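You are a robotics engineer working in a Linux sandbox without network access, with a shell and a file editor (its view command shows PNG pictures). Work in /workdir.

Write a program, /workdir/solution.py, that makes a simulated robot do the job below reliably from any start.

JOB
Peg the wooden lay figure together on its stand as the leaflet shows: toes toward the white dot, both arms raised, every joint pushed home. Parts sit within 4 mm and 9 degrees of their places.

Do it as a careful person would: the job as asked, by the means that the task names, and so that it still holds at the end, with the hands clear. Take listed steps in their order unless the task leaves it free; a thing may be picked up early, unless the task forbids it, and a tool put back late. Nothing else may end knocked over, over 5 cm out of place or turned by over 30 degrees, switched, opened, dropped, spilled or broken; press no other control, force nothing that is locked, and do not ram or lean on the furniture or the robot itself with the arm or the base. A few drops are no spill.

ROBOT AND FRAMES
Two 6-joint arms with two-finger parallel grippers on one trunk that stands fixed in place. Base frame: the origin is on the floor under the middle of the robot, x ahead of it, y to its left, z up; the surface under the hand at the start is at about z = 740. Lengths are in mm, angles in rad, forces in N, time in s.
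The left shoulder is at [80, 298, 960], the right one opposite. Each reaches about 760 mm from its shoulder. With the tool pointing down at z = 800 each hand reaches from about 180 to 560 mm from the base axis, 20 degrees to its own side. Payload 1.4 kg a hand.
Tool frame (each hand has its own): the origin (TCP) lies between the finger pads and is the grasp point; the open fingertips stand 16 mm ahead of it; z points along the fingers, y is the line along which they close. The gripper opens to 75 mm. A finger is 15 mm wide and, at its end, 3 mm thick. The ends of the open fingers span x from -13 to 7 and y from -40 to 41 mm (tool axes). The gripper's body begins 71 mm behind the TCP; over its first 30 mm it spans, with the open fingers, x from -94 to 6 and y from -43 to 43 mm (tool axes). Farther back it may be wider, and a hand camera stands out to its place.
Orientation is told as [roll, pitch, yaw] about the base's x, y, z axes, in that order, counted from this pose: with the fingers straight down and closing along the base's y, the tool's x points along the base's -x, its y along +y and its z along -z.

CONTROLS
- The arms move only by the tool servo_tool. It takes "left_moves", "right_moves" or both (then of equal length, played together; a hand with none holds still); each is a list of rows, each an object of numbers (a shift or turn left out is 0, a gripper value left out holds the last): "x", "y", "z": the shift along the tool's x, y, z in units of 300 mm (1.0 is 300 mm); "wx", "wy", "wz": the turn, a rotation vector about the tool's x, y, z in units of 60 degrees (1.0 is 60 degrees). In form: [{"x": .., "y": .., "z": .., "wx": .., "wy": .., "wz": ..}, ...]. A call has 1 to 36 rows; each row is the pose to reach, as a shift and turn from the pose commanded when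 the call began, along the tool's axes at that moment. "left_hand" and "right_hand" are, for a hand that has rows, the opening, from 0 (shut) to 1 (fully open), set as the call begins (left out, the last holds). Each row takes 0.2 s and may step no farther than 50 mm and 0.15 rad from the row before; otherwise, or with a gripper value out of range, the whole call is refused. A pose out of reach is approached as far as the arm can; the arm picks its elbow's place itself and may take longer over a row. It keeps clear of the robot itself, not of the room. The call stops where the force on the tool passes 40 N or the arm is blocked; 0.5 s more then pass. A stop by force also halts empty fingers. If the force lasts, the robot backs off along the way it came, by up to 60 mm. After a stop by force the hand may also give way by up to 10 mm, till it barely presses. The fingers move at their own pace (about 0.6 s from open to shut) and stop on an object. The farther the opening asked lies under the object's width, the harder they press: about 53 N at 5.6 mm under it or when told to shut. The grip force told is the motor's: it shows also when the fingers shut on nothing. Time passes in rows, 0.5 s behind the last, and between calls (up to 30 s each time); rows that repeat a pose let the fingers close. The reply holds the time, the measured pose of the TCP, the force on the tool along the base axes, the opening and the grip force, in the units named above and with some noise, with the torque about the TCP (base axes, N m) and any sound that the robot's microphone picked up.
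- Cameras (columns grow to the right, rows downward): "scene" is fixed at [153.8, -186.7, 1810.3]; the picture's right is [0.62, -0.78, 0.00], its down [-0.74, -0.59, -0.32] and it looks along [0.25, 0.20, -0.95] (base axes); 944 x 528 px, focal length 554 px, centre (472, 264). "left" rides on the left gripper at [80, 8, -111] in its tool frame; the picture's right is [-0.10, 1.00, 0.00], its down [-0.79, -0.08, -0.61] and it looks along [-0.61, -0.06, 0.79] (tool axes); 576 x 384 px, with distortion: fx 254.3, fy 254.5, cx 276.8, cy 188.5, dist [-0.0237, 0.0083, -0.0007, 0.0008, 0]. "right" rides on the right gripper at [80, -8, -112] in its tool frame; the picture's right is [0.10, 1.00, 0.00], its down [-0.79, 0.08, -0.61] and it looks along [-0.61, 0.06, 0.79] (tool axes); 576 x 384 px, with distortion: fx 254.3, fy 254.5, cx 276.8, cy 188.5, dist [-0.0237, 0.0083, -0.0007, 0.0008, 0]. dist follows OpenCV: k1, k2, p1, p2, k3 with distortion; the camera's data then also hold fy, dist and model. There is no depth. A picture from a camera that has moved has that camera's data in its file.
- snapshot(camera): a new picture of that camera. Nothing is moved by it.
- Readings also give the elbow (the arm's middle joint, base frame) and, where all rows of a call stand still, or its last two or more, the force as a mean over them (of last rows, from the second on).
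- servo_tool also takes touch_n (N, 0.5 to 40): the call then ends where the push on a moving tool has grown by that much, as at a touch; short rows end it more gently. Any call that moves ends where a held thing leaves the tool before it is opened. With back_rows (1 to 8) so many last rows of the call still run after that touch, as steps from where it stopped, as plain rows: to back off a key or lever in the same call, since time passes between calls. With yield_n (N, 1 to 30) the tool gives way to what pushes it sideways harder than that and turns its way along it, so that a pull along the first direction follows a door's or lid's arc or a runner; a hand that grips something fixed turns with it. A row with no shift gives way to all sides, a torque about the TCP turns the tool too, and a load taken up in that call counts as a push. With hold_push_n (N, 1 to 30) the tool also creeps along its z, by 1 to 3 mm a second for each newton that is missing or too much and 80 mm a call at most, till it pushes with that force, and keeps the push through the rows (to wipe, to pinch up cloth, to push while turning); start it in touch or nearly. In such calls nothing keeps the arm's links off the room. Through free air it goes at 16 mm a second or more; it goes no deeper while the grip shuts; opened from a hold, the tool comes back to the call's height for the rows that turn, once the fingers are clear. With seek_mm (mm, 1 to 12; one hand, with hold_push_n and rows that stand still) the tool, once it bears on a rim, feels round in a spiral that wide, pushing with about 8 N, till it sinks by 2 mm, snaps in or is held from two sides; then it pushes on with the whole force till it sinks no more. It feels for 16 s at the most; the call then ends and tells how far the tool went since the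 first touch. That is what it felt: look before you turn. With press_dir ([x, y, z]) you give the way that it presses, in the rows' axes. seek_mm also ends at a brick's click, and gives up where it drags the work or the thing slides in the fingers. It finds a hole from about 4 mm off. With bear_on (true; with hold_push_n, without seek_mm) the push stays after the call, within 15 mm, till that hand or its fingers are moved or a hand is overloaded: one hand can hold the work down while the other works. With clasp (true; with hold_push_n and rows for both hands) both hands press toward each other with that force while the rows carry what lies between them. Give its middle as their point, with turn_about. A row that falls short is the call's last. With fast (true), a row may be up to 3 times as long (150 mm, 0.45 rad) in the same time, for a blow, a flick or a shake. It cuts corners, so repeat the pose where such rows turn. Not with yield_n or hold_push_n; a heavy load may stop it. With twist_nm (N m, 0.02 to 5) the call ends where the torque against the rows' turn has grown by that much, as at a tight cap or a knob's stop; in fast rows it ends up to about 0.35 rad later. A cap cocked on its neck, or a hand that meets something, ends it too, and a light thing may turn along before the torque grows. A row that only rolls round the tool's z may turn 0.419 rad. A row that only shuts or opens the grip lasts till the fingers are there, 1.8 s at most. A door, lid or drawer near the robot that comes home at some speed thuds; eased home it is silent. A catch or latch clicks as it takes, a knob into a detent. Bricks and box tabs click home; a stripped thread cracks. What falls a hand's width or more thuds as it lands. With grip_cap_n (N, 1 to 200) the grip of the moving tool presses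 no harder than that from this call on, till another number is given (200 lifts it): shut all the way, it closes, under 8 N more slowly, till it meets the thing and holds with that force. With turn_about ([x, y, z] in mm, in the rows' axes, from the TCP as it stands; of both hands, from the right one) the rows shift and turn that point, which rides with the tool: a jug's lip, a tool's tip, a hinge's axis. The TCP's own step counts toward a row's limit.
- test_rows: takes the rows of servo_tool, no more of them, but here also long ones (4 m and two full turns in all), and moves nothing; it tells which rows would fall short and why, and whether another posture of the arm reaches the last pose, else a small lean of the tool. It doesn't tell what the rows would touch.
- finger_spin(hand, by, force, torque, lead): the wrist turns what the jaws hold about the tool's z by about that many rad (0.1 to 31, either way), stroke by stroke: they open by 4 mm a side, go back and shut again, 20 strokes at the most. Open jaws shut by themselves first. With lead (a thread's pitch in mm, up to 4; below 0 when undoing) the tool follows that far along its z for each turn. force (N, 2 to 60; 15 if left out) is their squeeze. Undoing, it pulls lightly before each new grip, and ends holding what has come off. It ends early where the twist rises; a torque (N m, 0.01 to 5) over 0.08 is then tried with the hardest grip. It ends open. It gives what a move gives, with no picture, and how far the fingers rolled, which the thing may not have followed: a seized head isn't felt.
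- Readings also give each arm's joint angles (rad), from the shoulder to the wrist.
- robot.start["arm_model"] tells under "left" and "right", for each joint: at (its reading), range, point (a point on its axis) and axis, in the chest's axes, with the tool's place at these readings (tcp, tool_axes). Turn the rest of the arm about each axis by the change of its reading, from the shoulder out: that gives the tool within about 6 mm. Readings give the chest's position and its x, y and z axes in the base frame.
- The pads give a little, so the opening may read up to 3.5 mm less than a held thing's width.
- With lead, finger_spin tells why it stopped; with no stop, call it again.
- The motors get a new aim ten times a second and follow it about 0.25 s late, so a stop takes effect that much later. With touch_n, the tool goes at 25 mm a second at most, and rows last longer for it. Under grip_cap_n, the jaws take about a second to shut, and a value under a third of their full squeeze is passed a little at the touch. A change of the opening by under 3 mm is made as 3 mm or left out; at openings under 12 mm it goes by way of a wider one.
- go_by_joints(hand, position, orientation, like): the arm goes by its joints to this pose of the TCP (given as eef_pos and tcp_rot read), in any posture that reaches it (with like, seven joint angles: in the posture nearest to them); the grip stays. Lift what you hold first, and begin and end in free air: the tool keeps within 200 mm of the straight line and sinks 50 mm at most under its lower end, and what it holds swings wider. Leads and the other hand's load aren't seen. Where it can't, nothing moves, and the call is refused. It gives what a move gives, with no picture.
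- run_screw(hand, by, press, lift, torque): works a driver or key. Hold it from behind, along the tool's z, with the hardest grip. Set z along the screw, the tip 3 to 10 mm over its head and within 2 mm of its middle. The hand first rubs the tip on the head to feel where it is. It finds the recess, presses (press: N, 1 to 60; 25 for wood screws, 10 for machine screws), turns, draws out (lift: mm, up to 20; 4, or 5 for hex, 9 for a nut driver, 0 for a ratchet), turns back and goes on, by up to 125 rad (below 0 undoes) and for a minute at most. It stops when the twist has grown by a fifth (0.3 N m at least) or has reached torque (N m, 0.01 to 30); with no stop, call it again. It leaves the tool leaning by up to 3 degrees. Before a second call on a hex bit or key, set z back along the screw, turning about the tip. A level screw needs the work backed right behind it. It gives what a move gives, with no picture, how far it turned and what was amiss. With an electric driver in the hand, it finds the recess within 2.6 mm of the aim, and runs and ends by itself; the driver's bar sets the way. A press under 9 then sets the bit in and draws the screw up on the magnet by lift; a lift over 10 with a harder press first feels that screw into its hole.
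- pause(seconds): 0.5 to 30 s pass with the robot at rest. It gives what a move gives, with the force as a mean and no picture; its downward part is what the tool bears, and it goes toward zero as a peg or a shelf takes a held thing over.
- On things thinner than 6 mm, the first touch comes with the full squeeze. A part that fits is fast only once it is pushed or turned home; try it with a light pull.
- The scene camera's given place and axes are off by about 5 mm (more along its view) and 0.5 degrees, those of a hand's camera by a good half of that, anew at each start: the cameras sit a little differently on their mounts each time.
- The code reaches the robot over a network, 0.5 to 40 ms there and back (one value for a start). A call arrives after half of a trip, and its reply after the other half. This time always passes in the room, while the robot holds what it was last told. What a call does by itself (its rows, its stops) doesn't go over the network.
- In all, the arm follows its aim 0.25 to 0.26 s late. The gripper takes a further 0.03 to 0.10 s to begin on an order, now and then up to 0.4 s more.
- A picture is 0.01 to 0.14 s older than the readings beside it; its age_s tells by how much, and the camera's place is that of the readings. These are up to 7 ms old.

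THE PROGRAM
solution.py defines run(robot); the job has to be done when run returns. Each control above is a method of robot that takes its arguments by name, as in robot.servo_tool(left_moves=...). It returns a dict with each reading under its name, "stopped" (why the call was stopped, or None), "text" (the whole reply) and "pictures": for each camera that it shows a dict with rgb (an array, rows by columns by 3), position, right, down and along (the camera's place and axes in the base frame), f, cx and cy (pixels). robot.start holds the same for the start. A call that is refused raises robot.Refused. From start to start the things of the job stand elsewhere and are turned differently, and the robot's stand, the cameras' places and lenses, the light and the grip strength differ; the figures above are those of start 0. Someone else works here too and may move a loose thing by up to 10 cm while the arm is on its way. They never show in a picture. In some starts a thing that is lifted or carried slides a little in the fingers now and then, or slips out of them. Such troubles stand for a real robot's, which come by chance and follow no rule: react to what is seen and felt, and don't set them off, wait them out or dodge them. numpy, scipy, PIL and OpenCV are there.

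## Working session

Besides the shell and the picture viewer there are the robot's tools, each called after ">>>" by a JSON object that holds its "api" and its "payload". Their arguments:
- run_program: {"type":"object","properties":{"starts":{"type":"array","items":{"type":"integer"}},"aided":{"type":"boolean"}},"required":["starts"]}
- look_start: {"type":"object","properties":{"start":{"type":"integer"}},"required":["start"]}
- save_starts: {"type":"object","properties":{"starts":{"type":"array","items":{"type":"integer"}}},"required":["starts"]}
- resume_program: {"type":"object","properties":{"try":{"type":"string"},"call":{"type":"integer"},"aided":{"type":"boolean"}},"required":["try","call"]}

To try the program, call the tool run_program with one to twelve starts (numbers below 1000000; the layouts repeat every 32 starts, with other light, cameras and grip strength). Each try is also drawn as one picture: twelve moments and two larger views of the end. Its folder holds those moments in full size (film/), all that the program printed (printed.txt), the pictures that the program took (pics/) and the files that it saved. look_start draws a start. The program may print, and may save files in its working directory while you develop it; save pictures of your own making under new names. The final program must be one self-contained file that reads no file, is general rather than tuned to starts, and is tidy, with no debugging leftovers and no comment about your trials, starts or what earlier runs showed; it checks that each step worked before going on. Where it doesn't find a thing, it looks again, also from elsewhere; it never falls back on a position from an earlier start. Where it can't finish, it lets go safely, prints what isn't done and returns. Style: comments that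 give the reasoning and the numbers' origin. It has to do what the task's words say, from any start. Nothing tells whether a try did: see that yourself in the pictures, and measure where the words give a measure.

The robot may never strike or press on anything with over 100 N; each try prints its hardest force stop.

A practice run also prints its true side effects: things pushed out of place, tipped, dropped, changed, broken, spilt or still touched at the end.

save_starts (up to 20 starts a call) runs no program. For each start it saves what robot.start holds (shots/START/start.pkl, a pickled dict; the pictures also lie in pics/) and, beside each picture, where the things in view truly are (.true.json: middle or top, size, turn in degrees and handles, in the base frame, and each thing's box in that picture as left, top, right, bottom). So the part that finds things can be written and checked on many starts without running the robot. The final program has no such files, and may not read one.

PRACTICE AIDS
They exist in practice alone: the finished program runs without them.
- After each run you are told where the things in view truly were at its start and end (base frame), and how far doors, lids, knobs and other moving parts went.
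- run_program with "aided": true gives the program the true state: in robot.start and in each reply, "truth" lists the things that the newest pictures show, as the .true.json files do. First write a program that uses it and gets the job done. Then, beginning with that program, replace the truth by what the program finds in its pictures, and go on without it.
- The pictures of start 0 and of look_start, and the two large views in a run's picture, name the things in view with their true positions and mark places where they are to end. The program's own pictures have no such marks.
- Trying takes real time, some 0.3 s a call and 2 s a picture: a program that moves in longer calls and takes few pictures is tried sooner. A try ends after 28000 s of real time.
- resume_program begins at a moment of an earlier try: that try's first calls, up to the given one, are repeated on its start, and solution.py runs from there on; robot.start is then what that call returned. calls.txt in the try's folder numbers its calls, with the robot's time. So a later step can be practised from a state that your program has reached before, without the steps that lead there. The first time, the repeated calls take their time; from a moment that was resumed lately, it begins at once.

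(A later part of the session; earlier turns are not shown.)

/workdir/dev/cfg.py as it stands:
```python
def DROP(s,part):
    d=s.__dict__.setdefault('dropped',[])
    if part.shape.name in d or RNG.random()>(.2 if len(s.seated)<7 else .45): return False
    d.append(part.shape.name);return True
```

```bash
cd /workdir; cat src/s7_plan.py
```

```text
# ---------------------------------------------------------------------------------------------
# Choosing a grasp that serves where a part is and where it has to go
# ---------------------------------------------------------------------------------------------

HEADINGS = np.arange(24) * 15 * DEG
PITCHES = np.arange(-60, 151, 7.5) * DEG
# Where a part's grip lies on the pads (x and z in the tool frame), and what that costs: low parts
# need the very tip, which holds less well.
PADS = ((-4, 4, 0.), (0, 9, 0.8), (2, 12, 2.5))
# The open fingers are this much wider than the part; the narrow one is for the figure and tight places.
WIDE, NARROW = 20., 11.
# How far the tool stands back before and after a grasp, and how far a part is first lifted.
BACK, LIFT = 55., 34.
# What it costs to put a part down and take it again, and to pass it to the other hand.
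STOPOVER, HANDOVER = 4., 7.

# Grasps by variant and heading: tool poses in the part's frame, each variant's width, and costs.
Grasps = collections.namedtuple('Grasps', 'tools widths costs')
# One stretch of a part's way: the hand takes it by the grasp and brings it to the pose. In a handover
# that pose is in the air, and the relay is the other hand's stretch from there.
Leg = collections.namedtuple('Leg', 'cost hand grasp width opening pose relay', defaults=[None] * 6)
NO_WAY = Leg(np.inf)


def on_taper(shape, width):
    """Whether a grip is the one across the torso's tapering hips. A hard squeeze would shoot the torso
    out of it, so it only serves to shift one that lies too far off for any other."""
    return (shape is TORSO) & (width > 60)


@functools.cache
def grasps(shape):
    """The fingers have to close on the grip alone: what stands out farther should be 3 mm from them."""
    found, skin = [], np.concatenate([piece.skin() for piece in shape.pieces])
    for (point, closing, width, rank), (x, z, cost), pitch in itertools.product(shape.grips, PADS, PITCHES):
        G = shift(*point if np.ndim(point) else point * UP) @ tool_axes(HEADINGS, pitch) @ shift(-x, 0, -z)
        some = np.ones(len(G), bool) if closing is None else abs(G[:, :3, 1] @ closing) > 0.99
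        local, room = carry(inv(G[some]), skin), np.full(len(G), -1.)
        out = (abs(local[..., 1]) > width / 2 + 1.2) | (local[..., 2] < -35)
        distance = np.full(out.shape, 3.)
        distance[out] = jaw_distance(local[out], width, True)
        room[some] = distance.min(1, initial=3)
        if room.max() > 1:
            found.append((G, width, np.where(room > 1, cost + rank + 3 - room, np.inf)))
    return Grasps(*map(np.array, zip(*found)))


def with_extra(shape, tools, widths, costs):
    """The shape's grasps and some more. The headings of these are the turns that leave the part alike."""
    alike = np.where(abs(wrap(HEADINGS, shape.period or HEADINGS[1])) < 1e-6, 0, np.inf)
    extra = turn(2, HEADINGS) @ np.reshape(tools, (-1, 1, 4, 4)), widths, np.add.outer(costs, alike)
    return Grasps(*map(np.concatenate, zip(grasps(shape), extra)))


def backed(tools, distance):
    """The tool drawn back from a part, halfway between upward and along the fingers."""
    return placed(tools, tools[..., :3, 3] + distance * unit(UP - tools[..., :3, 2]))


class Station:
    """What each grasp of a part costs one hand at one pose. Reach is worked out for all of them at
    once, clearance only for those that come into question."""

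    def __init__(self, space, body, choice, on_figure=False):
        self.space, self.hand, self.body, self.on_figure = space, space.hand, body, on_figure
        self.grasps, self.widths = choice.tools, choice.widths
        self.cost, self.checked = np.full(choice.costs.shape, np.inf), np.zeros(choice.costs.shape, bool)
        self.openings = np.zeros(choice.costs.shape)
        usable = np.isfinite(choice.costs) & (self.grasps[..., :3, 2] @ body.pose[2, :3] < 0.4)
        usable[on_taper(body.shape, self.widths)] &= body.tilt > 1.2
        # The waist ball's outline tells too little of its turn; fingers on its square peg set that right.
        blind = (body.shape is WAIST) & on_figure & (self.widths > 10)
        lowest = carry(body.pose @ self.grasps[usable], [CAMERA_BALL[:3], (6.5, 0, 16), (-8, 0, 16), (-96, 0, -49)])
        usable[usable] = (lowest[..., 2] - ground(lowest) > [CAMERA_BALL[3] + 4, 1.5, 1.5, 2]).all(-1)
        tools, cost = body.pose @ self.grasps[usable], (choice.costs / 2 + 20 * blind[:, None])[usable]
        room = slack(self.hand.cal.solve(tools))
        # The fingers should close level, and on the figure the camera should look in under the part.
        cost = cost + 8 * np.maximum(abs(tools[:, 2, 1]) - 0.1, 0)
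        if on_figure:
            # Lining a part up moves the wrist by some 10 mm, and an outstretched arm is hard to steer.
            room = np.minimum(room, slack(self.hand.cal.solve(shift(z=20) @ tools)))
            cost = cost + 45 * np.maximum(0.16 - room, 0)
            cost = cost + 9 * np.maximum(-(tools[:, 2, :3] @ self.hand.cal.mount[:3, 2]) - 0.2, 0)
            # The wrist should keep to its own side of the way by which the other camera comes to watch.
            seat, side = body.pose[:3, 3], self.hand.side
            way = unit((carry(self.hand.from_base, (60, -300 * side, 0)) - seat)[:2])
            cost = cost + 0.1 * np.maximum(70 - side * (carry(tools, [(0, 0, -170)])[:, 0] - seat)[:, :2] @ [way[1], -way[0]], 0)
        # What has failed is tried again only if nothing much different serves, and three times at most.
        failures = sum(np.exp(-(norm(tools[:, :3, 3] - failed[:3, 3]) / 30) ** 2 -
                              ((tools[:, :3, :3] - failed[:3, :3]) ** 2).sum((1, 2)) / 0.3) for failed in self.hand.failed)
        self.cost[usable] = np.where((room > 0.04) & (failures < 2.5), cost + 6 * np.maximum(0.3 - room, 0) + 7 * failures, np.inf)

    def tightness(self, tools, opening):
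        """The cost of tight places on the way to these grasps and up from them."""
        way = np.stack([backed(tools, d) for d in (0, 12, 28, BACK)] +
                       [shift(z=z) @ tools for z in (14, 26 if self.on_figure else LIFT)], 1)
        joints, own = self.hand.cal.solve(way), self.body.balls
        room = self.space.clearance(joints.reshape(-1, 6), opening, solid=False).reshape(len(tools), -1).min(1)
        room = np.minimum(room, self.space.clearance(joints[:, 3], opening))
        local = carry(inv(way[:, :4]), own[:, :3])
        by_itself = np.minimum((jaw_distance(local, opening) - own[:, 3]).min((1, 2)),
                               (jaw_distance(local[:, 3], opening, True) - own[:, 3]).min(1) - 3)
        fine = (room > 1.5) & (by_itself > 1) & (slack(joints).min(1) > 0.01)
        return np.where(fine, 0.04 * np.maximum(10 - room, 0) ** 2, np.inf)

    def check(self, variants, headings):
        fresh = np.zeros_like(self.checked)
        fresh[variants, headings] = True
        fresh &= ~self.checked & np.isfinite(self.cost)
        self.checked |= fresh
        for width in np.unique(self.widths[fresh.any(1)]):
            some = fresh & (self.widths == width)[:, None]
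            openings = np.minimum(width + np.array([NARROW] if self.on_figure else [WIDE, NARROW]), 75)
            tools = self.body.pose @ self.grasps[some]
            costs = np.array([self.tightness(tools, opening) + 1.5 * k for k, opening in enumerate(openings)])
            self.cost[some] += costs.min(0)
            self.openings[some] = openings[costs.argmin(0)]

    def best(self, count, noise=0.):
        """The variants and headings of the cheapest grasps; with noise they are more varied."""
        noise = noise * np.random.default_rng(0).random(self.cost.shape)
        while True:
            order = np.argsort(self.cost + noise, axis=None)[:count + 50]
            variants, headings = np.unravel_index(order[np.isfinite(self.cost.flat[order])], self.cost.shape)
            if self.checked[variants[:count], headings[:count]].all():
                return variants[:count], headings[:count]
            self.check(variants, headings)


def match(source, goal, thorough):
    """The cheapest grasp for both stations: its cost, its variant and its heading at each. Unless it
    is thorough, the cost is a lower bound."""
    alike = max(round(source.body.shape.period / HEADINGS[1]), 1)
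    while True:
        at_goal = goal.cost.reshape(len(goal.cost), -1, alike)
        total = source.cost + np.tile(at_goal.min(1), 24 // alike)
        best = np.argsort(total, axis=None)[:50] if thorough else total.argmin()[None]
        k, a = np.unravel_index(best[np.isfinite(total.flat[best])], total.shape)
        if not len(k):
            return None
        b = at_goal[k, :, a % alike].argmin(1) * alike + a % alike
        if not thorough or source.checked[k[0], a[0]] and goal.checked[k[0], b[0]]:
            return total[k[0], a[0]], k[0], a[0], b[0]
        source.check(k, a)
        goal.check(k, b)


def meeting(spaces, tools, openings):
    """A pose in the air at which both arms reach their grasps of one part, or None. Low over the mat
    is best, where a part that falls is least likely to be lost."""
    places = grid((-250, -180, -120), spaces[0].hand.from_base[1, 3] + np.array([-110, 0, 110]), (140, 230))
    poses = np.tile(np.eye(4), (len(places), 250, 1, 1))
    poses[..., :3, :3], poses[..., :3, 3] = Rotation.random(250, 0).as_matrix(), places[:, None]
    poses = poses.reshape(-1, 4, 4)
    joints = [space.hand.cal.solve(poses[:, None] @ tool @ np.array([shift(), shift(z=-BACK)]))
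              for space, tool in zip(spaces, tools)]
    room = np.minimum(*[slack(q).min(1) for q in joints])
    order = np.argsort(off_mat(poses[:, :3, 3]) + poses[:, 2, 3] / 3 - 300 * np.minimum(room, 0.35))
    order = order[room[order] > 0.15][:60]
    for space, q, opening in zip(spaces, joints, openings):
        order = order[space.clearance(q[order].reshape(-1, 6), opening).reshape(-1, 2).min(1) > 25]
    order = order[ball_gap(*spaces[0].hand.balls(joints[0][order, 0]), *spaces[1].hand.balls(joints[1][order, 0])) > 25]
    return poses[order[0]] if len(order) else None


def free_spots(balls, radius):
    """Up to seven places on the mat, well apart, with room for a part of that radius."""
    spots = grid(np.arange(-180, 61, 15.), np.arange(-300, 301, 15.))
    apart = cdist(spots, balls[:, :2]) - balls[:, 3]
    # The low pins only have to clear the part itself; the gripper passes over them.
    room = np.where(balls[:, 2] + balls[:, 3] < 9, np.where(apart > radius + 4, np.inf, 0), apart).min(1)
    room = np.minimum(room, norm(spots) - STAND_TIERS[1][0])
    worth = np.where(room > radius + 12, np.minimum(room, 90) - 0.06 * abs(spots[:, 1]), -np.inf)
    found = []
    while len(found) < 7 and worth.max() > -np.inf:
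        found.append(spots[worth.argmax()])
        worth[norm(spots - found[-1]) < 75] = -np.inf
    return found


class Planner:
    """Finds how one part gets to its seat: straight, from hand to hand, or by way of places where it
    is put down and gripped anew."""

    def __init__(self, spaces, part, seats):
        self.spaces, self.part, self.seats = spaces, part, seats
        self.holder = next((space.hand for space in spaces if space.hand.held is part), None)
        self.choice, self.stations, self.legs, self.falls = grasps(part.shape), {}, {}, {}
        if self.holder:
            self.choice = with_extra(part.shape, [inv(self.holder.hold)], [self.holder.width + 1.5], [0.])
        elif self.ease() > 3:
            self.choice, self.stations = self.slanted_grasps(), {}

    def station(self, space, body):
        if (space, body) not in self.stations:
            station = self.stations[space, body] = Station(space, body, self.choice, body in self.seats)
            if self.holder and body is self.part:
                station.cost[:], station.checked[:] = np.inf, True
                station.cost[-1, 0] = 0 if space.hand is self.holder else np.inf
            elif self.holder and body not in self.seats and space.hand is not self.holder:
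                station.cost[-1] = np.inf
        return self.stations[space, body]

    def ease(self):
        """What the cheapest way of taking the part costs."""
        stations = [self.station(space, self.part) for space in self.spaces]
        return min(station.cost[station.best(1)].min(initial=np.inf) for station in stations)

    def slanted_grasps(self):
        """In an awkward place a part may only be had with the pads a few degrees off its sides."""
        tools, widths, costs = self.choice
        there, random = self.part.pose @ tools, np.random.default_rng(0)
        variants, headings = np.nonzero(np.isfinite(costs) & (there[..., 2, 2] < -0.3) & (abs(there[..., 2, 1]) < 0.6))
        drawn = random.integers(len(variants), size=6000)
        variants, headings = variants[drawn], headings[drawn]
        slant, tip = random.uniform(-1, 1, (len(drawn), 6)) * [1.5, 0, 1.5, 10, 5, 10], shift(z=10)
        tools = tools[variants, headings] @ tip @ motion(slant) @ inv(tip)
        costs = costs[variants, headings] + 2 + norm(slant[:, [3, 5]]) / 3
        choice = Grasps(tools[:, None], widths[variants], costs[:, None])
        good = np.concatenate([Station(space, self.part, choice).best(8)[0] for space in self.spaces])
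        return with_extra(self.part.shape, tools[good], choice.widths[good], costs[good])

    def leg(self, source, goal, thorough):
        key = source, goal, thorough
        if key not in self.legs:
            self.legs[key] = Leg(0) if self.falls.get(source) is goal else self.best_leg(*key)
        return self.legs[key]

    def best_leg(self, source, goal, thorough):
        best = NO_WAY
        for space in self.spaces:
            here, there = self.station(space, source), self.station(space, goal)
            cost, variant, a, b = match(here, there, thorough) or (np.inf,) * 4
            if cost < best.cost:
                grasp = self.choice.tools[variant, a]
                best = Leg(cost, space.hand, grasp, self.choice.widths[variant], here.openings[variant, a],
                           goal.pose @ self.choice.tools[variant, b] @ inv(grasp))
        for spaces in (self.spaces, self.spaces[::-1]) if goal in self.seats else ():
            here, there = self.station(spaces[0], source), self.station(spaces[1], goal)
            bound = here.cost.min() + there.cost.min() + HANDOVER
            if bound < best.cost:
                best = min(best, self.handover(spaces, here, there) if thorough else Leg(bound), key=lambda leg: leg.cost)
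        return best

    def handover(self, spaces, here, there):
        """The cheapest pair of grasps that leave each other room, also while one hand draws back."""
        shape, (k, a), (m, b) = self.part.shape, here.best(50, 5), there.best(60, 4)
        firm = ~on_taper(shape, self.choice.widths[k])
        k, a = k[firm], a[firm]
        if not len(k) or not len(m):
            return NO_WAY
        turns = [angle for angle in HEADINGS[::3] if abs(wrap(angle, shape.period or HEADINGS[1])) < 1e-6]
        m, b, turns = np.repeat(m, len(turns)), np.repeat(b, len(turns)), np.tile(turns, len(m))
        tools = self.choice.tools[k, a], turn(2, turns) @ self.choice.tools[m, b]
        widths = self.choice.widths[k], self.choice.widths[m]
        costs = here.cost[k, a][:, None] + there.cost[m, b] + HANDOVER
        tries = 0
        for i, j in zip(*np.unravel_index(np.argsort(costs, axis=None)[:4000], costs.shape)):
            pair, openings = (tools[0][i], tools[1][j]), np.minimum([widths[0][i], widths[1][j]], 75 - NARROW) + NARROW
            if all(jaw_distance(carry(inv(pair[s]) @ pair[1 - s] @ shift(z=-back), jaw_points(openings[1 - s], 4)),
                                openings[s], True).min() > 4 for back in (0, 20, BACK) for s in (0, 1)):
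                pose, tries = meeting(spaces, pair, openings), tries + 1
                if pose is not None:
                    return Leg(costs[i, j], here.hand, pair[0], widths[0][i], here.openings[k[i], a[i]], pose,
                               Leg(0, there.hand, pair[1], widths[1][j], openings[1], there.body.pose @ turn(2, -turns[j])))
                if tries > 30:
                    break
        return NO_WAY

    def cheapest(self, chains, best=(np.inf, None)):
        """The cost of the cheapest chain of poses, and that chain."""
        def cost(chain, thorough):
            total = STOPOVER * (len(chain) - 2)
            for source, goal in zip(chain[:-1], chain[1:]):
                total += self.leg(source, goal, thorough).cost if total < best[0] else np.inf
            return total

        for bound, chain in sorted(((cost(chain, False), chain) for chain in chains), key=lambda c: c[0])[:40]:
            if bound >= best[0] - 1:
                break
            best = min(best, (cost(chain, True), chain), key=lambda c: c[0])
        return best

    def stopovers(self):
        """For some free spots on the mat, the poses in which the part could be put down there."""
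        shape = self.part.shape
        return [[Body(shape, shift(*spot) @ turn(2, yaw) @ rest)
                 for rest in (shape.rests if self.part.tilt > 0.7 else shape.rests[:1])
                 for yaw in HEADINGS[::2] if yaw < max(shape.period, 0.2) - 0.1 or rest[2, 2] < 0.9]
                for spot in free_spots(self.spaces[0].balls, shape.radius)]

    def direct(self, seats=None):
        return self.cheapest([(self.part, seat) for seat in seats or self.seats])

    def indirect(self, best=(np.inf, None)):
        best = self.cheapest([(self.part, a, seat) for place in self.stopovers for a in place for seat in self.seats], best)
        if best[0] == np.inf:
            best = self.cheapest([(self.part, a, b, seat) for place in self.stopovers
                                  for a, b in itertools.permutations(place, 2) for seat in self.seats])
        if best[0] == np.inf:
            # A far seat takes level fingers, which the mat leaves no room for unless the part lies. So it
            # is let go 20 degrees short of that, and sinks onto its side.
            shape = self.part.shape
            for place, yaw, rest in itertools.product(self.stopovers, HEADINGS[::2], shape.rests[1:]):
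                spot, short = shift(*place[0].centre[:2]) @ turn(2, yaw), turn(1, -20 * DEG) @ rest
                self.falls[Body(shape, spot @ shift(z=-carry(short, shape.corners)[:, 2].min()) @ short)] = Body(shape, spot @ rest)
            best = self.cheapest([(self.part, a, b, seat) for a, b in self.falls.items() for seat in self.seats])
        return best

    def aside(self):
        """Any way of putting the part down on a free spot."""
        return self.cheapest([(self.part, a) for place in self.stopovers for a in place])
```

```bash
cd /workdir; cat src/s9z_run.py
```

```text
# ---------------------------------------------------------------------------------------------
# The job
# ---------------------------------------------------------------------------------------------

class Job(Handling):
    def __init__(self, robot):
        super().__init__(robot)
        # The parts that were weighed for fetching early.
        self.weighed = []

    def open_steps(self):
        """The steps that the leaflet asks for next: one, or two of a pair."""
        left = [step for step in range(len(STEPS)) if step not in self.seated]
        return [step for step in left if STEPS[step][0] is STEPS[left[0]][0]]

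    def planner(self, part, steps, without=()):
        return Planner([self.space(hand, [part, *without], True) for hand in self.hands], part,
                       [Body(part.shape, self.slot(step)) for step in steps])

    def way_aside(self, part):
        planner = self.planner(part, [])
        chain = planner.aside()[1]
        return chain and planner.leg(*chain, True)

    def early(self):
        """A part so close behind the stand that the figure would bar the way to it, and its way out."""
        for part in self.loose:
            if part.centre[0] > 0 and norm(part.centre[:2]) < 230 and self.weighed.count(part) < 2:
                last = max(step for step in range(len(STEPS)) if STEPS[step][0] is part.shape)
                figure = [Body(STEPS[step][0], self.slot(step)).balls for step in range(last)]
                spaces = [self.space(hand, [part], True) for hand in self.hands]
                for space in spaces:
                    space.balls = np.concatenate([space.balls] + figure)
                self.weighed.append(part)
                if Planner(spaces, part, []).ease() > 8 and (leg := self.way_aside(part)):
                    return part, leg, []
                self.weighed.append(part)
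        return None

    def choose(self):
        """The part to take next, the first leg of its way, and its step; no step if it is only in the way."""
        steps = self.open_steps()
        parts = [part for part in self.loose if part.shape is STEPS[steps[0]][0]]
        # One that rests on the figure without being home comes first.
        parts = [part for part in parts if any(norm(part.pose[:3, 3] - self.slot(step)[:3, 3]) < 25 for step in steps)] or parts
        planners = [self.planner(part, steps) for part in parts]
        direct = {(planner, k): planner.direct([seat]) for planner in planners for k, seat in enumerate(planner.seats)}

        def burden(option):
            """Of a pair, the other part should still get to the other seat."""
            rest = [cost for (planner, k), (cost, _) in direct.items() if planner is not option[0] and k != option[1]]
            return direct[option][0] + 0.7 * min(rest + [12])

        planner, k = min(direct, key=burden)
        cost, chain = direct[planner, k]
        if cost > 2 * STOPOVER:
            for other in planners:
                found = other.indirect((cost, chain))
                if found[0] < cost:
                    (cost, chain), planner = found, other
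        if chain:
            return planner.part, planner.leg(*chain[:2], True), [steps[planner.seats.index(chain[-1])]]
        for part in parts:
            for neighbour in sorted(self.loose, key=lambda body: norm(body.centre - part.centre))[1:4]:
                if self.planner(part, [], [neighbour]).ease() < np.inf and (leg := self.way_aside(neighbour)):
                    return neighbour, leg, []
        # They may not lie quite as they seemed to, so they are looked for anew.
        self.loose = [part for part in self.loose if part not in parts]
        self.last_seen = [part.centre for part in parts]
        raise NoWay(f'no grasp gets the {parts[0].shape.name} to its place')

    def bring(self, part, steps):
        """Takes a held part to the seat of one of the steps, or else puts it down. Its way is planned
        anew from how it has come to lie in the fingers."""
        for passes in range(3):
            planner = self.planner(part, steps if passes < 2 else [])
            cost, chain = planner.direct()
            if planner.seats and cost > 2 * STOPOVER:
                cost, chain = planner.indirect((cost, chain))
            chain = chain or planner.aside()[1]
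            if chain is None:
                return self.lay_aside(planner.holder)
            leg = planner.leg(*chain[:2], True)
            if leg.relay:
                self.hand_over(leg)
            elif chain[1] in planner.seats:
                return self.seat(leg.hand, steps[planner.seats.index(chain[1])], leg.pose)
            else:
                return self.put_down(leg.hand, leg.pose)

    def review(self):
        """Looks the figure over. A part that a second, closer look also shows out of its place
        counts as loose again, unless another one rests on it."""
        top = max(body.centre[2] for body in self.figure)
        views = [view for z in np.arange(top - 50, 0, -170) for view in self.inspect(z * UP, 3, (230, 270, 310), (5, 20, 35))]
        fit(self.figure, views, self.loose, keep_views=True)
        for step in sorted(self.seated, reverse=True):
            part = self.seated[step]
            if self.is_home(step) or any(STEPS[above][1] == step or STEPS[above][0] is PELVIS and part.shape is THIGH
                                         for above in self.seated):
                continue
            close = self.inspect(part.centre, 3, (170, 210, 250), (0, 15, 30, 45))
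            fit([body for body in self.figure if body is not part], close, self.loose + [part], keep_views=True)
            part.spread = np.array([2, 2, 4, 4, 4, 8.])
            refit(part, close + views, self.figure + self.loose)
            if not self.is_home(step):
                del self.seated[step]
                self.loose += [part] * int(part.support > THERE)
                self.last_seen.append(part.centre)
                self.spilt = True
        self.in_doubt = False

    def advance(self):
        """Does the one thing that is due next."""
        held = [hand.held for hand in self.hands if hand.held]
        if held:
            self.bring(held[0], [step for step in self.open_steps() if STEPS[step][0] is held[0].shape and not self.in_doubt])
        elif self.in_doubt:
            self.review()
        elif len(self.missing) > self.unfound or all(part.shape is not STEPS[self.open_steps()[0]][0] for part in self.loose):
            self.search()
        else:
            part, leg, steps = self.early() or self.choose()
            if self.pick(part, leg):
                self.bring(part, steps)

    def recover(self, trouble):
        """Notes what has gone wrong where, and gets the hands out of tight places."""
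        for hand in self.hands:
            if hand.held and hand.empty:
                self.last_seen, hand.held, self.spilt = [hand.pose[:3, 3]], None, True
            elif hand.aim is not None and not isinstance(trouble, Slipped):
                hand.failed.append(hand.aim)
            if not isinstance(trouble, (NoWay, NotFound)):
                self.in_doubt |= bool(self.seated) and norm(hand.pose[:2, 3]) < 200
        for hand in self.hands:
            if self.space(hand).clearance(hand.joints[None], hand.width, hand.load)[0] < 8:
                with contextlib.suppress(Trouble):
                    hand.move(shift(z=22) @ hand.pose if hand.held else self.drawn_back(hand, hand.pose, 35), 6, 0.1)
            if hand.held:
                self.measure_hold(hand)

    def assemble(self):
        """A smooth run takes some 25 rounds and no setback; the limits keep a hopeless one from going on."""
        self.get_bearings()
        setbacks = collections.Counter()
        for _ in range(100):
            if not self.open_steps() and not self.in_doubt:
                return
            try:
                self.advance()
            except Trouble as trouble:
                print(f'Setback: {trouble}.')
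                self.recover(trouble)
                setbacks[len(self.seated)] += 3 if isinstance(trouble, NotFound) else 1
                if setbacks[len(self.seated)] > 8:
                    return
            for hand in self.hands:
                hand.aim = None

    def finish(self):
        """Puts down what is still held, takes the hands clear and says how things stand."""
        for hand in self.hands:
            if hand.held:
                with contextlib.suppress(Trouble):
                    self.lay_aside(hand)
        for hand in self.hands:
            with contextlib.suppress(Trouble):
                self.park(hand)
        # A part that the newest pictures hardly show was checked when it was seated.
        undone = [shape.name for step, (shape, *_) in enumerate(STEPS)
                  if step not in self.seated or self.seated[step].points > 50 and not self.is_home(step)]
        print('Not done, or not seen to be home: ' + ', '.join(undone) + '.' if undone else 'The figure is complete.')


def run(robot):
    job = Job(robot)
    try:
        job.assemble()
    except Trouble as trouble:
        print(f'Giving up: {trouble}.')
    job.finish()
```

```bash
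cd /workdir; : > dev/cfg.py; cat src/s9_job.py
```

```text
# ---------------------------------------------------------------------------------------------
# Handling parts: taking, passing, putting down and pegging on
# ---------------------------------------------------------------------------------------------

# How far (mm, degrees) a held part may be from where it is expected: after a long way, after a short one.
ARRIVED, NUDGED = np.array([2, 2, 2, 2.5, 2.5, 3]), np.array([1.5, 1.5, 1.5, 1, 1, 2])


def entry(step):
    """How far above its seat a part meets the rod or its peg."""
    return {PELVIS: 18., FOOT: 10., ARM: 13.}.get(STEPS[step][0], 12.)


class Handling(Bench):
    def __init__(self, robot):
        super().__init__(robot)
        # How often each step's part has been let go on the figure, and whether that has to be looked over.
        self.tries, self.in_doubt = collections.Counter(), False

    def base(self, step):
        """What a step's part goes on; None if that isn't seated yet."""
        return self.stand if STEPS[step][1] is None else self.seated.get(STEPS[step][1])

    def home(self, step):
        """A part's place in a figure without twist. What the torso bears goes by where that stands."""
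        _, below, place, angle = STEPS[step]
        base = self.plumb if below is None else self.home(below)
        if below in self.seated and STEPS[below][0] is TORSO:
            base = placed(base, self.seated[below].pose[:3, 3])
        return base @ shift(*place) @ turn(2, angle)

    def slot(self, step):
        """The same on the peg as it stands, which the play of the joints below lets stray by some mm."""
        base = self.base(step)
        return placed(self.home(step), carry(base.pose, STEPS[step][2])) if base else self.home(step)

    def sight_part(self, hand, part, learn):
        """Finds a part anew in one picture, and with it the hand's own place."""
        view, part.spread = self.look(hand, learn=learn), AT_REST
        refit(part, [view], self.loose + self.figure, keep_views=True)
        hand.adopt(view)

    def measure_hold(self, hand):
        """Finds the part in the fingers with the hand's own camera."""
        view, part = self.look(hand), hand.held
        view.cov = np.eye(6) * 1e-6
        part.pose, part.spread = hand.pose @ hand.hold, IN_GRIP
        refit(part, [view], self.figure)
        hand.hold = inv(hand.pose) @ part.pose

    def observe(self, part, spread, arrived=(), earlier=()):
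        """Fits a part and the figure near it to a picture from each hand; some have only just arrived."""
        views = {hand: self.look(hand, learn=hand in arrived) for hand in self.hands}
        for view in views.values():
            view.cov = view.cov + np.diag([.5, .5, .5, .1, .1, .1]) ** 2
        holder = next((hand for hand in self.hands if hand.held is part), None)
        if holder:
            part.pose = holder.pose @ holder.hold
        part.spread = np.array(spread, float)
        near = [body for body in self.figure if body is not part and norm(body.centre - part.centre) < body.shape.radius + 130]
        pictures, rest = [*views.values(), *earlier], self.loose + [body for body in self.figure if body not in near + [part]]
        for hand, view in views.items():
            step = shift(*sidestep(view, near, [part] + near + rest))
            view.pose, part.pose = step @ view.pose, step @ part.pose if hand is holder else part.pose
        if holder:
            # How far the holder stands off along its own line of sight shows from the side.
            way = unit(part.centre - views[holder].pose[:3, 3])
            step = shift(*-way * (way @ sidestep(views[holder.other], [part], [part] + near + rest)))
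            views[holder].pose, part.pose = step @ views[holder].pose, step @ part.pose
        fit([part] + near, pictures, rest, (8, 5, 3.5, 2.5, 1.5, 1.5) if arrived else (5, 3, 1.5, 1.5), keep_views=True)
        if holder and part.support < 0.65:
            # It may have slid in the fingers.
            part.spread = 1.5 * IN_GRIP
            refit(part, pictures, near + rest)
        for hand, view in views.items():
            hand.adopt(view)
        if holder:
            holder.hold = inv(holder.pose) @ part.pose
        return views

    def drawn_back(self, hand, tool, distance):
        """The way to a part and from it: along the fingers while the other hand holds it, else slanting up."""
        return tool @ shift(z=-distance) if hand.other.held else backed(tool, distance)

    def wedge(self, hand, part, tool):
        """Jams the open fingers' front edges on the torso where it tapers by under 20 degrees. They are
        sent only a little way, so that they can't shoot it off if they slip."""
        for _ in range(3):
            hand.move(placed(tool, carry(part.pose, 29 * UP)) @ shift(8, 0, -14), 2)
            hand.set_opening(68.5, 6)
            if not hand.empty:
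                return
            hand.set_opening(75)
            hand.move(tool, 4)
            self.sight_part(hand, part, False)

    def grip(self, hand, part, leg):
        hand.move(self.drawn_back(hand, part.pose @ leg.grasp, 12))
        self.sight_part(hand, part, False)
        for _ in range(2):
            if norm(gap(hand.pose, part.pose @ leg.grasp)[:3]) > 1.5:
                hand.move(part.pose @ leg.grasp, 6)
        if on_taper(part.shape, leg.width):
            self.wedge(hand, part, part.pose @ leg.grasp)
        else:
            hand.set_opening(0)
        # The pads give by up to 3.5 mm. A peg that reads its full 6 mm is square, and caught by its corners.
        if hand.empty or not leg.width - 4.5 < hand.width < leg.width + min(4.5, 0.2 * (leg.width - 6)):
            closed = hand.width
            self.let_go(hand, leg.opening)
            raise Trouble(f'the fingers closed to {closed} mm on the {part.shape.name}, not to {leg.width:.0f}')
        hand.held, hand.hold = part, inv(hand.pose) @ part.pose

    def let_go(self, hand, opening=None):
        hand.held = None
        hand.set_opening(min(opening or hand.width + 1.5 + NARROW, 75))
        hand.move(self.drawn_back(hand, hand.pose, BACK), 10, 0.3)

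    def pick(self, part, leg):
        """Takes a part, unless a last look from close by shows that it has been moved."""
        hand, before = leg.hand, part.pose
        tool = hand.aim = part.pose @ leg.grasp
        self.make_room(hand, [tool, backed(tool, BACK), shift(z=LIFT) @ tool])
        self.travel(hand, hand.cal.solve(backed(tool, BACK)), leg.opening)
        self.sight_part(hand, part, True)
        if part.support > THERE and moved(before, part.pose):
            return False
        self.loose.remove(part)
        self.last_seen = [part.centre]
        if part.support <= THERE:
            hand.failed.append(tool)
            return False
        self.grip(hand, part, leg)
        hand.move(shift(z=LIFT) @ hand.pose, 4 if on_taper(part.shape, leg.width) else 9, 0.5)
        self.measure_hold(hand)
        return True

    def put_down(self, hand, pose):
        part = hand.held
        tool = hand.aim = pose @ inv(hand.hold)
        self.make_room(hand, [tool, backed(tool, BACK), shift(z=LIFT) @ tool])
        self.travel(hand, hand.cal.solve(shift(z=LIFT) @ tool))
        self.measure_hold(hand)
        hand.move(shift(z=6) @ pose @ inv(hand.hold))
        hand.slide(pose @ inv(hand.hold))
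        part.pose = pose
        self.last_seen = [part.centre]
        self.let_go(hand)
        self.sight_part(hand, part, False)
        if part.support > THERE and any(abs(rest[2, :3] - pose[2, :3]).max() < 0.01 for rest in part.shape.rests):
            self.loose.append(part)

    def lay_aside(self, hand):
        """Lets a part go 3 mm above a free spot, however it may then come to lie."""
        points = np.r_[jaw_points(hand.width), carry(hand.hold, hand.held.shape.corners)]
        space = self.space(hand, alone=True)
        pitches = sorted((0, .2, .4, .6, .8), key=lambda pitch: abs(np.cos(pitch) + hand.pose[2, 2]))
        for pitch, spot in itertools.product(pitches, free_spots(space.balls, hand.held.shape.radius)):
            tool = shift(*spot) @ tool_axes(heading_to(hand, np.r_[spot, 0]), pitch)
            tools = np.array([shift(z=z - carry(tool, points)[:, 2].min()) @ tool for z in (3, LIFT)])
            joints = hand.cal.solve(tools)
            if slack(joints).min() > 0.08 and space.clearance(joints, hand.width + NARROW, hand.load).min() > 1:
                with contextlib.suppress(NoWay):
                    self.make_room(hand, tools)
                    self.travel(hand, joints[1])
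                    hand.move(tools[0], 5)
                    self.last_seen = [tools[0, :3, 3]]
                    return self.let_go(hand)
        raise Trouble(f'the {hand.held.shape.name} can be put down nowhere')

    def hand_over(self, leg):
        giver, taker, part = leg.hand, leg.relay.hand, leg.hand.held
        taker.aim = leg.relay.pose @ leg.relay.grasp
        self.make_room(giver, [leg.pose @ inv(giver.hold)])
        self.travel(giver, giver.cal.solve(leg.pose @ inv(giver.hold)))
        self.travel(taker, taker.cal.solve(leg.pose @ leg.relay.grasp @ shift(z=-BACK)), leg.relay.opening)
        self.observe(part, 1.5 * ARRIVED, self.hands)
        taker.move(part.pose @ leg.relay.grasp @ shift(z=-28))
        self.observe(part, NUDGED)
        if part.support < THERE:
            taker.move(taker.pose @ shift(z=28 - BACK))
            raise Trouble(f'the {part.shape.name} does not show in the {giver.name} hand')
        self.grip(taker, part, leg.relay)
        self.let_go(giver)
        self.measure_hold(taker)

    def telling(self, view, part, joint):
        """How much a picture tells about a joint: it takes outline points on both sides of it."""
        near = [body for body in self.figure if norm(body.centre - joint) < body.shape.radius + 30]
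        seen = [carry(body.pose, visible_outline(view, body, [part] + self.figure + self.loose)[0]) for body in [part] + near]
        above, *below = [(norm(points - joint) < 45).sum() for points in seen]
        return 1 / (1 / (above + .1) + 1 / (sum(below) + .1))

    def post(self, hand, tools, joint, eye):
        """A posture from which the other hand's camera sees a joint across the line of sight from eye."""
        watcher, part = hand.other, Body(hand.held.shape, tools[0] @ hand.hold)
        space = self.space(watcher, alone=True)
        space.balls = np.concatenate([space.balls] + [hand.bulk(q) + [0, 0, 0, 5] for q in hand.cal.solve(tools)])
        swing, dip, distance = grid(np.arange(-70, 71, 10), (-10, 0, 10, 20, 30, 42, 54), (190, 225, 265, 310, 360)).T
        heading = heading_to(watcher, joint) + swing * DEG
        poses = sight(watcher, joint, distance, heading, dip * DEG, 15 * DEG)
        joints = watcher.cal.solve(poses)
        known = unit((joint - eye)[:2])
        across = abs(np.cos(heading) * known[1] - np.sin(heading) * known[0])
        merits = (across + .1) * np.cos(dip * DEG) / distance / (1 + 0.1 * norm(joints - watcher.joints))
        order = np.argsort(-merits)
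        order = order[slack(joints[order]) > 0.08]
        order = order[space.clearance(joints[order], 75) > 16][:30]
        if not len(order):
            raise NoWay(f'the {watcher.name} camera finds no place to watch from')
        view = copy.copy(watcher.lens)
        view.own_jaws = [Body(jaw_shape(75, False), inv(watcher.cal.mount))]
        view.other_jaws = [Body(jaw_shape(round(hand.width), True), tools[0])]

        def worth(k):
            view.pose = poses[k] @ watcher.cal.mount
            return merits[k] * np.sqrt(self.telling(view, part, joint))

        return joints[max(order, key=worth)]

    def seat(self, hand, step, pose):
        """Lowers the held part onto its peg. Both cameras guide it, since the socket only catches
        the peg within about 1.5 mm and the loose figure gives way to a part that has missed."""
        part, watcher, top = hand.held, hand.other, entry(step)
        twist, joint = turn(2, gap(self.slot(step), pose)[5] * DEG), self.slot(step)[:3, 3] + top * UP

        def tool(z, slot=None):
            return (self.slot(step) if slot is None else slot) @ shift(z=z) @ twist @ inv(hand.hold)

        def error():
            return gap(self.slot(step), part.pose @ inv(twist))

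        def seen():
            """A part that misses its peg tips the figure, and then the fit loses one of the two."""
            return part.support > THERE and self.base(step).support > 0.9 * THERE

        def line_up(second_look):
            """Hovers over the peg, and tells whether the pictures have come to show the part in line with it."""
            for k in range(5):
                hand.creep(shift(*short) @ tool(top + 5), way)
                views = self.observe(part, NUDGED)
                # One camera alone can't tell how far the peg is; then it looks from two places.
                if not seen() or k == 0 and (second_look or self.telling(views[hand], part, joint) < 8):
                    with contextlib.suppress(NoWay):
                        self.travel(watcher, self.post(hand, tools, joint, views[watcher].pose[:3, 3]), 75)
                        self.observe(part, ARRIVED, [watcher], [views[watcher]])
                if not seen() and k > 1:
                    raise Trouble(f'the {part.shape.name} and its peg do not both show')
                miss, leeway = error(), 1 + 0.2 * max(k - 2, 0)
                if seen() and norm(miss[:2] - short @ self.home(step)[:3, :2]) < leeway and \
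                        norm(miss[3:5]) < 1.5 * leeway and (abs(miss[5]) < 2.5 * leeway or part.shape.period < np.pi):
                    return True
            return False

        def thread(slot):
            """Goes 5 mm down the peg, and tells whether the part has come along."""
            resting, lean = [body.pose for body in self.figure], short
            for _ in range(3 if rigid else 1):
                hand.slide(shift(*lean) @ tool(top - 5, slot))
                self.observe(part, NUDGED)
                miss = error()
                if miss[2] < top - 2.7:
                    break
                off = slot[:3, :2] @ miss[:2]
                lean = lean - off * min(1.3, 3 / norm(off))
            for body, rest in zip(self.figure, resting):
                body.pose = rest
            return seen() and miss[2] < top - 2.7

        def push_home(slot):
            """Goes all the way down, and tells whether the part is there. The square pegs' play adds up
            to 6 mm at the hands, so each part of an arm also swings that arm into line."""
            goal = slot
            for k in range(4):
                hand.slide(tool(0, goal))
                self.observe(part, NUDGED)
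                if part.shape in (ARM, FOREARM, HAND):
                    goal = placed(slot, np.r_[self.home(step)[:2, 3], slot[2, 3]])
                down, stray = seen() and error()[2] < 2.5, gap(goal, part.pose @ inv(twist))
                if down and norm(stray[:2]) < 1.3 and (abs(stray[5]) < 1.5 or part.shape.period < np.pi):
                    break
            return down

        # Legs and arms come in from the outside, away from the rod and the head.
        aside = shift(*10 * unit(joint[:2]) * (10 < norm(joint[:2]) < 50))
        tools = np.array([tool(top + 5), tool(0), aside @ tool(top + 14), backed(tool(0), BACK)])
        hand.aim = tools[1]
        post = self.post(hand, tools, joint, (tools[0] @ hand.cal.mount)[:3, 3])
        self.make_room(hand, tools)
        self.travel(hand, hand.cal.solve(tools[2]))
        self.travel(watcher, post, 75)
        self.observe(part, ARRIVED, self.hands)
        way = np.where(SIDEWAYS, np.where(hand.reading[6:] < 0, -1, 1), np.sign(np.subtract(*hand.cal.solve(tools[1::-1]))))
        # A part that is held up slips outward, and it jams on the near side of the chamfer. So it aims short.
        rigid = STEPS[step][1] is None
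        short = np.r_[-(0.9 if rigid else 0.5) * hand.skid(joint), 0]
        short *= min(1, 0.8 / norm(short))
        if part.shape in (ARM, FOREARM, HAND):
            # Here it is the peg that gives way, since the lightest touch leans the figure outward.
            short = np.r_[0.6 * unit(joint[:2]), 0]
        for attempt in range(6):
            if line_up(attempt in (2, 4)):
                slot = self.slot(step)
                if thread(slot) and push_home(slot):
                    break
                hand.slide(tool(top + 7, slot), 4)
        else:
            raise Trouble(f'the {part.shape.name} does not find its peg')
        part.pose, self.seated[step] = self.slot(step), part
        self.tries[step] += 1
        self.in_doubt |= len(self.seated) == len(STEPS)
        self.let_go(hand)
        self.observe(part, (1, 1, 2, 1.5, 1.5, 3))
        if not self.is_home(step):
            raise Trouble(f'the {part.shape.name} does not show in its place')

    def is_home(self, step):
        """Whether a part, as last fitted, sits well inside the 4 mm and 9 degrees that are allowed."""
        part = self.seated[step]
        miss, part.spread = gap(self.slot(step), part.pose), WOBBLE
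        if part.shape.period < np.pi:
            # Its own turn tells nothing, or too little; what goes on top follows the figure's.
            part.pose, part.spread, miss[5] = part.pose @ turn(2, -miss[5] * DEG), WOBBLE * [1, 1, 1, 1, 1, .01], 0
        # A hand also tells whether its arm is swung out of line. Setting that right again and again gains nothing.
        swung = part.shape is HAND and norm(gap(self.home(step), part.pose)[:2]) > 2.1 + 0.5 * self.tries[step]
        return part.support > THERE and norm(miss[:3]) < 2.7 and norm(miss[3:]) < 7 and not swung
```

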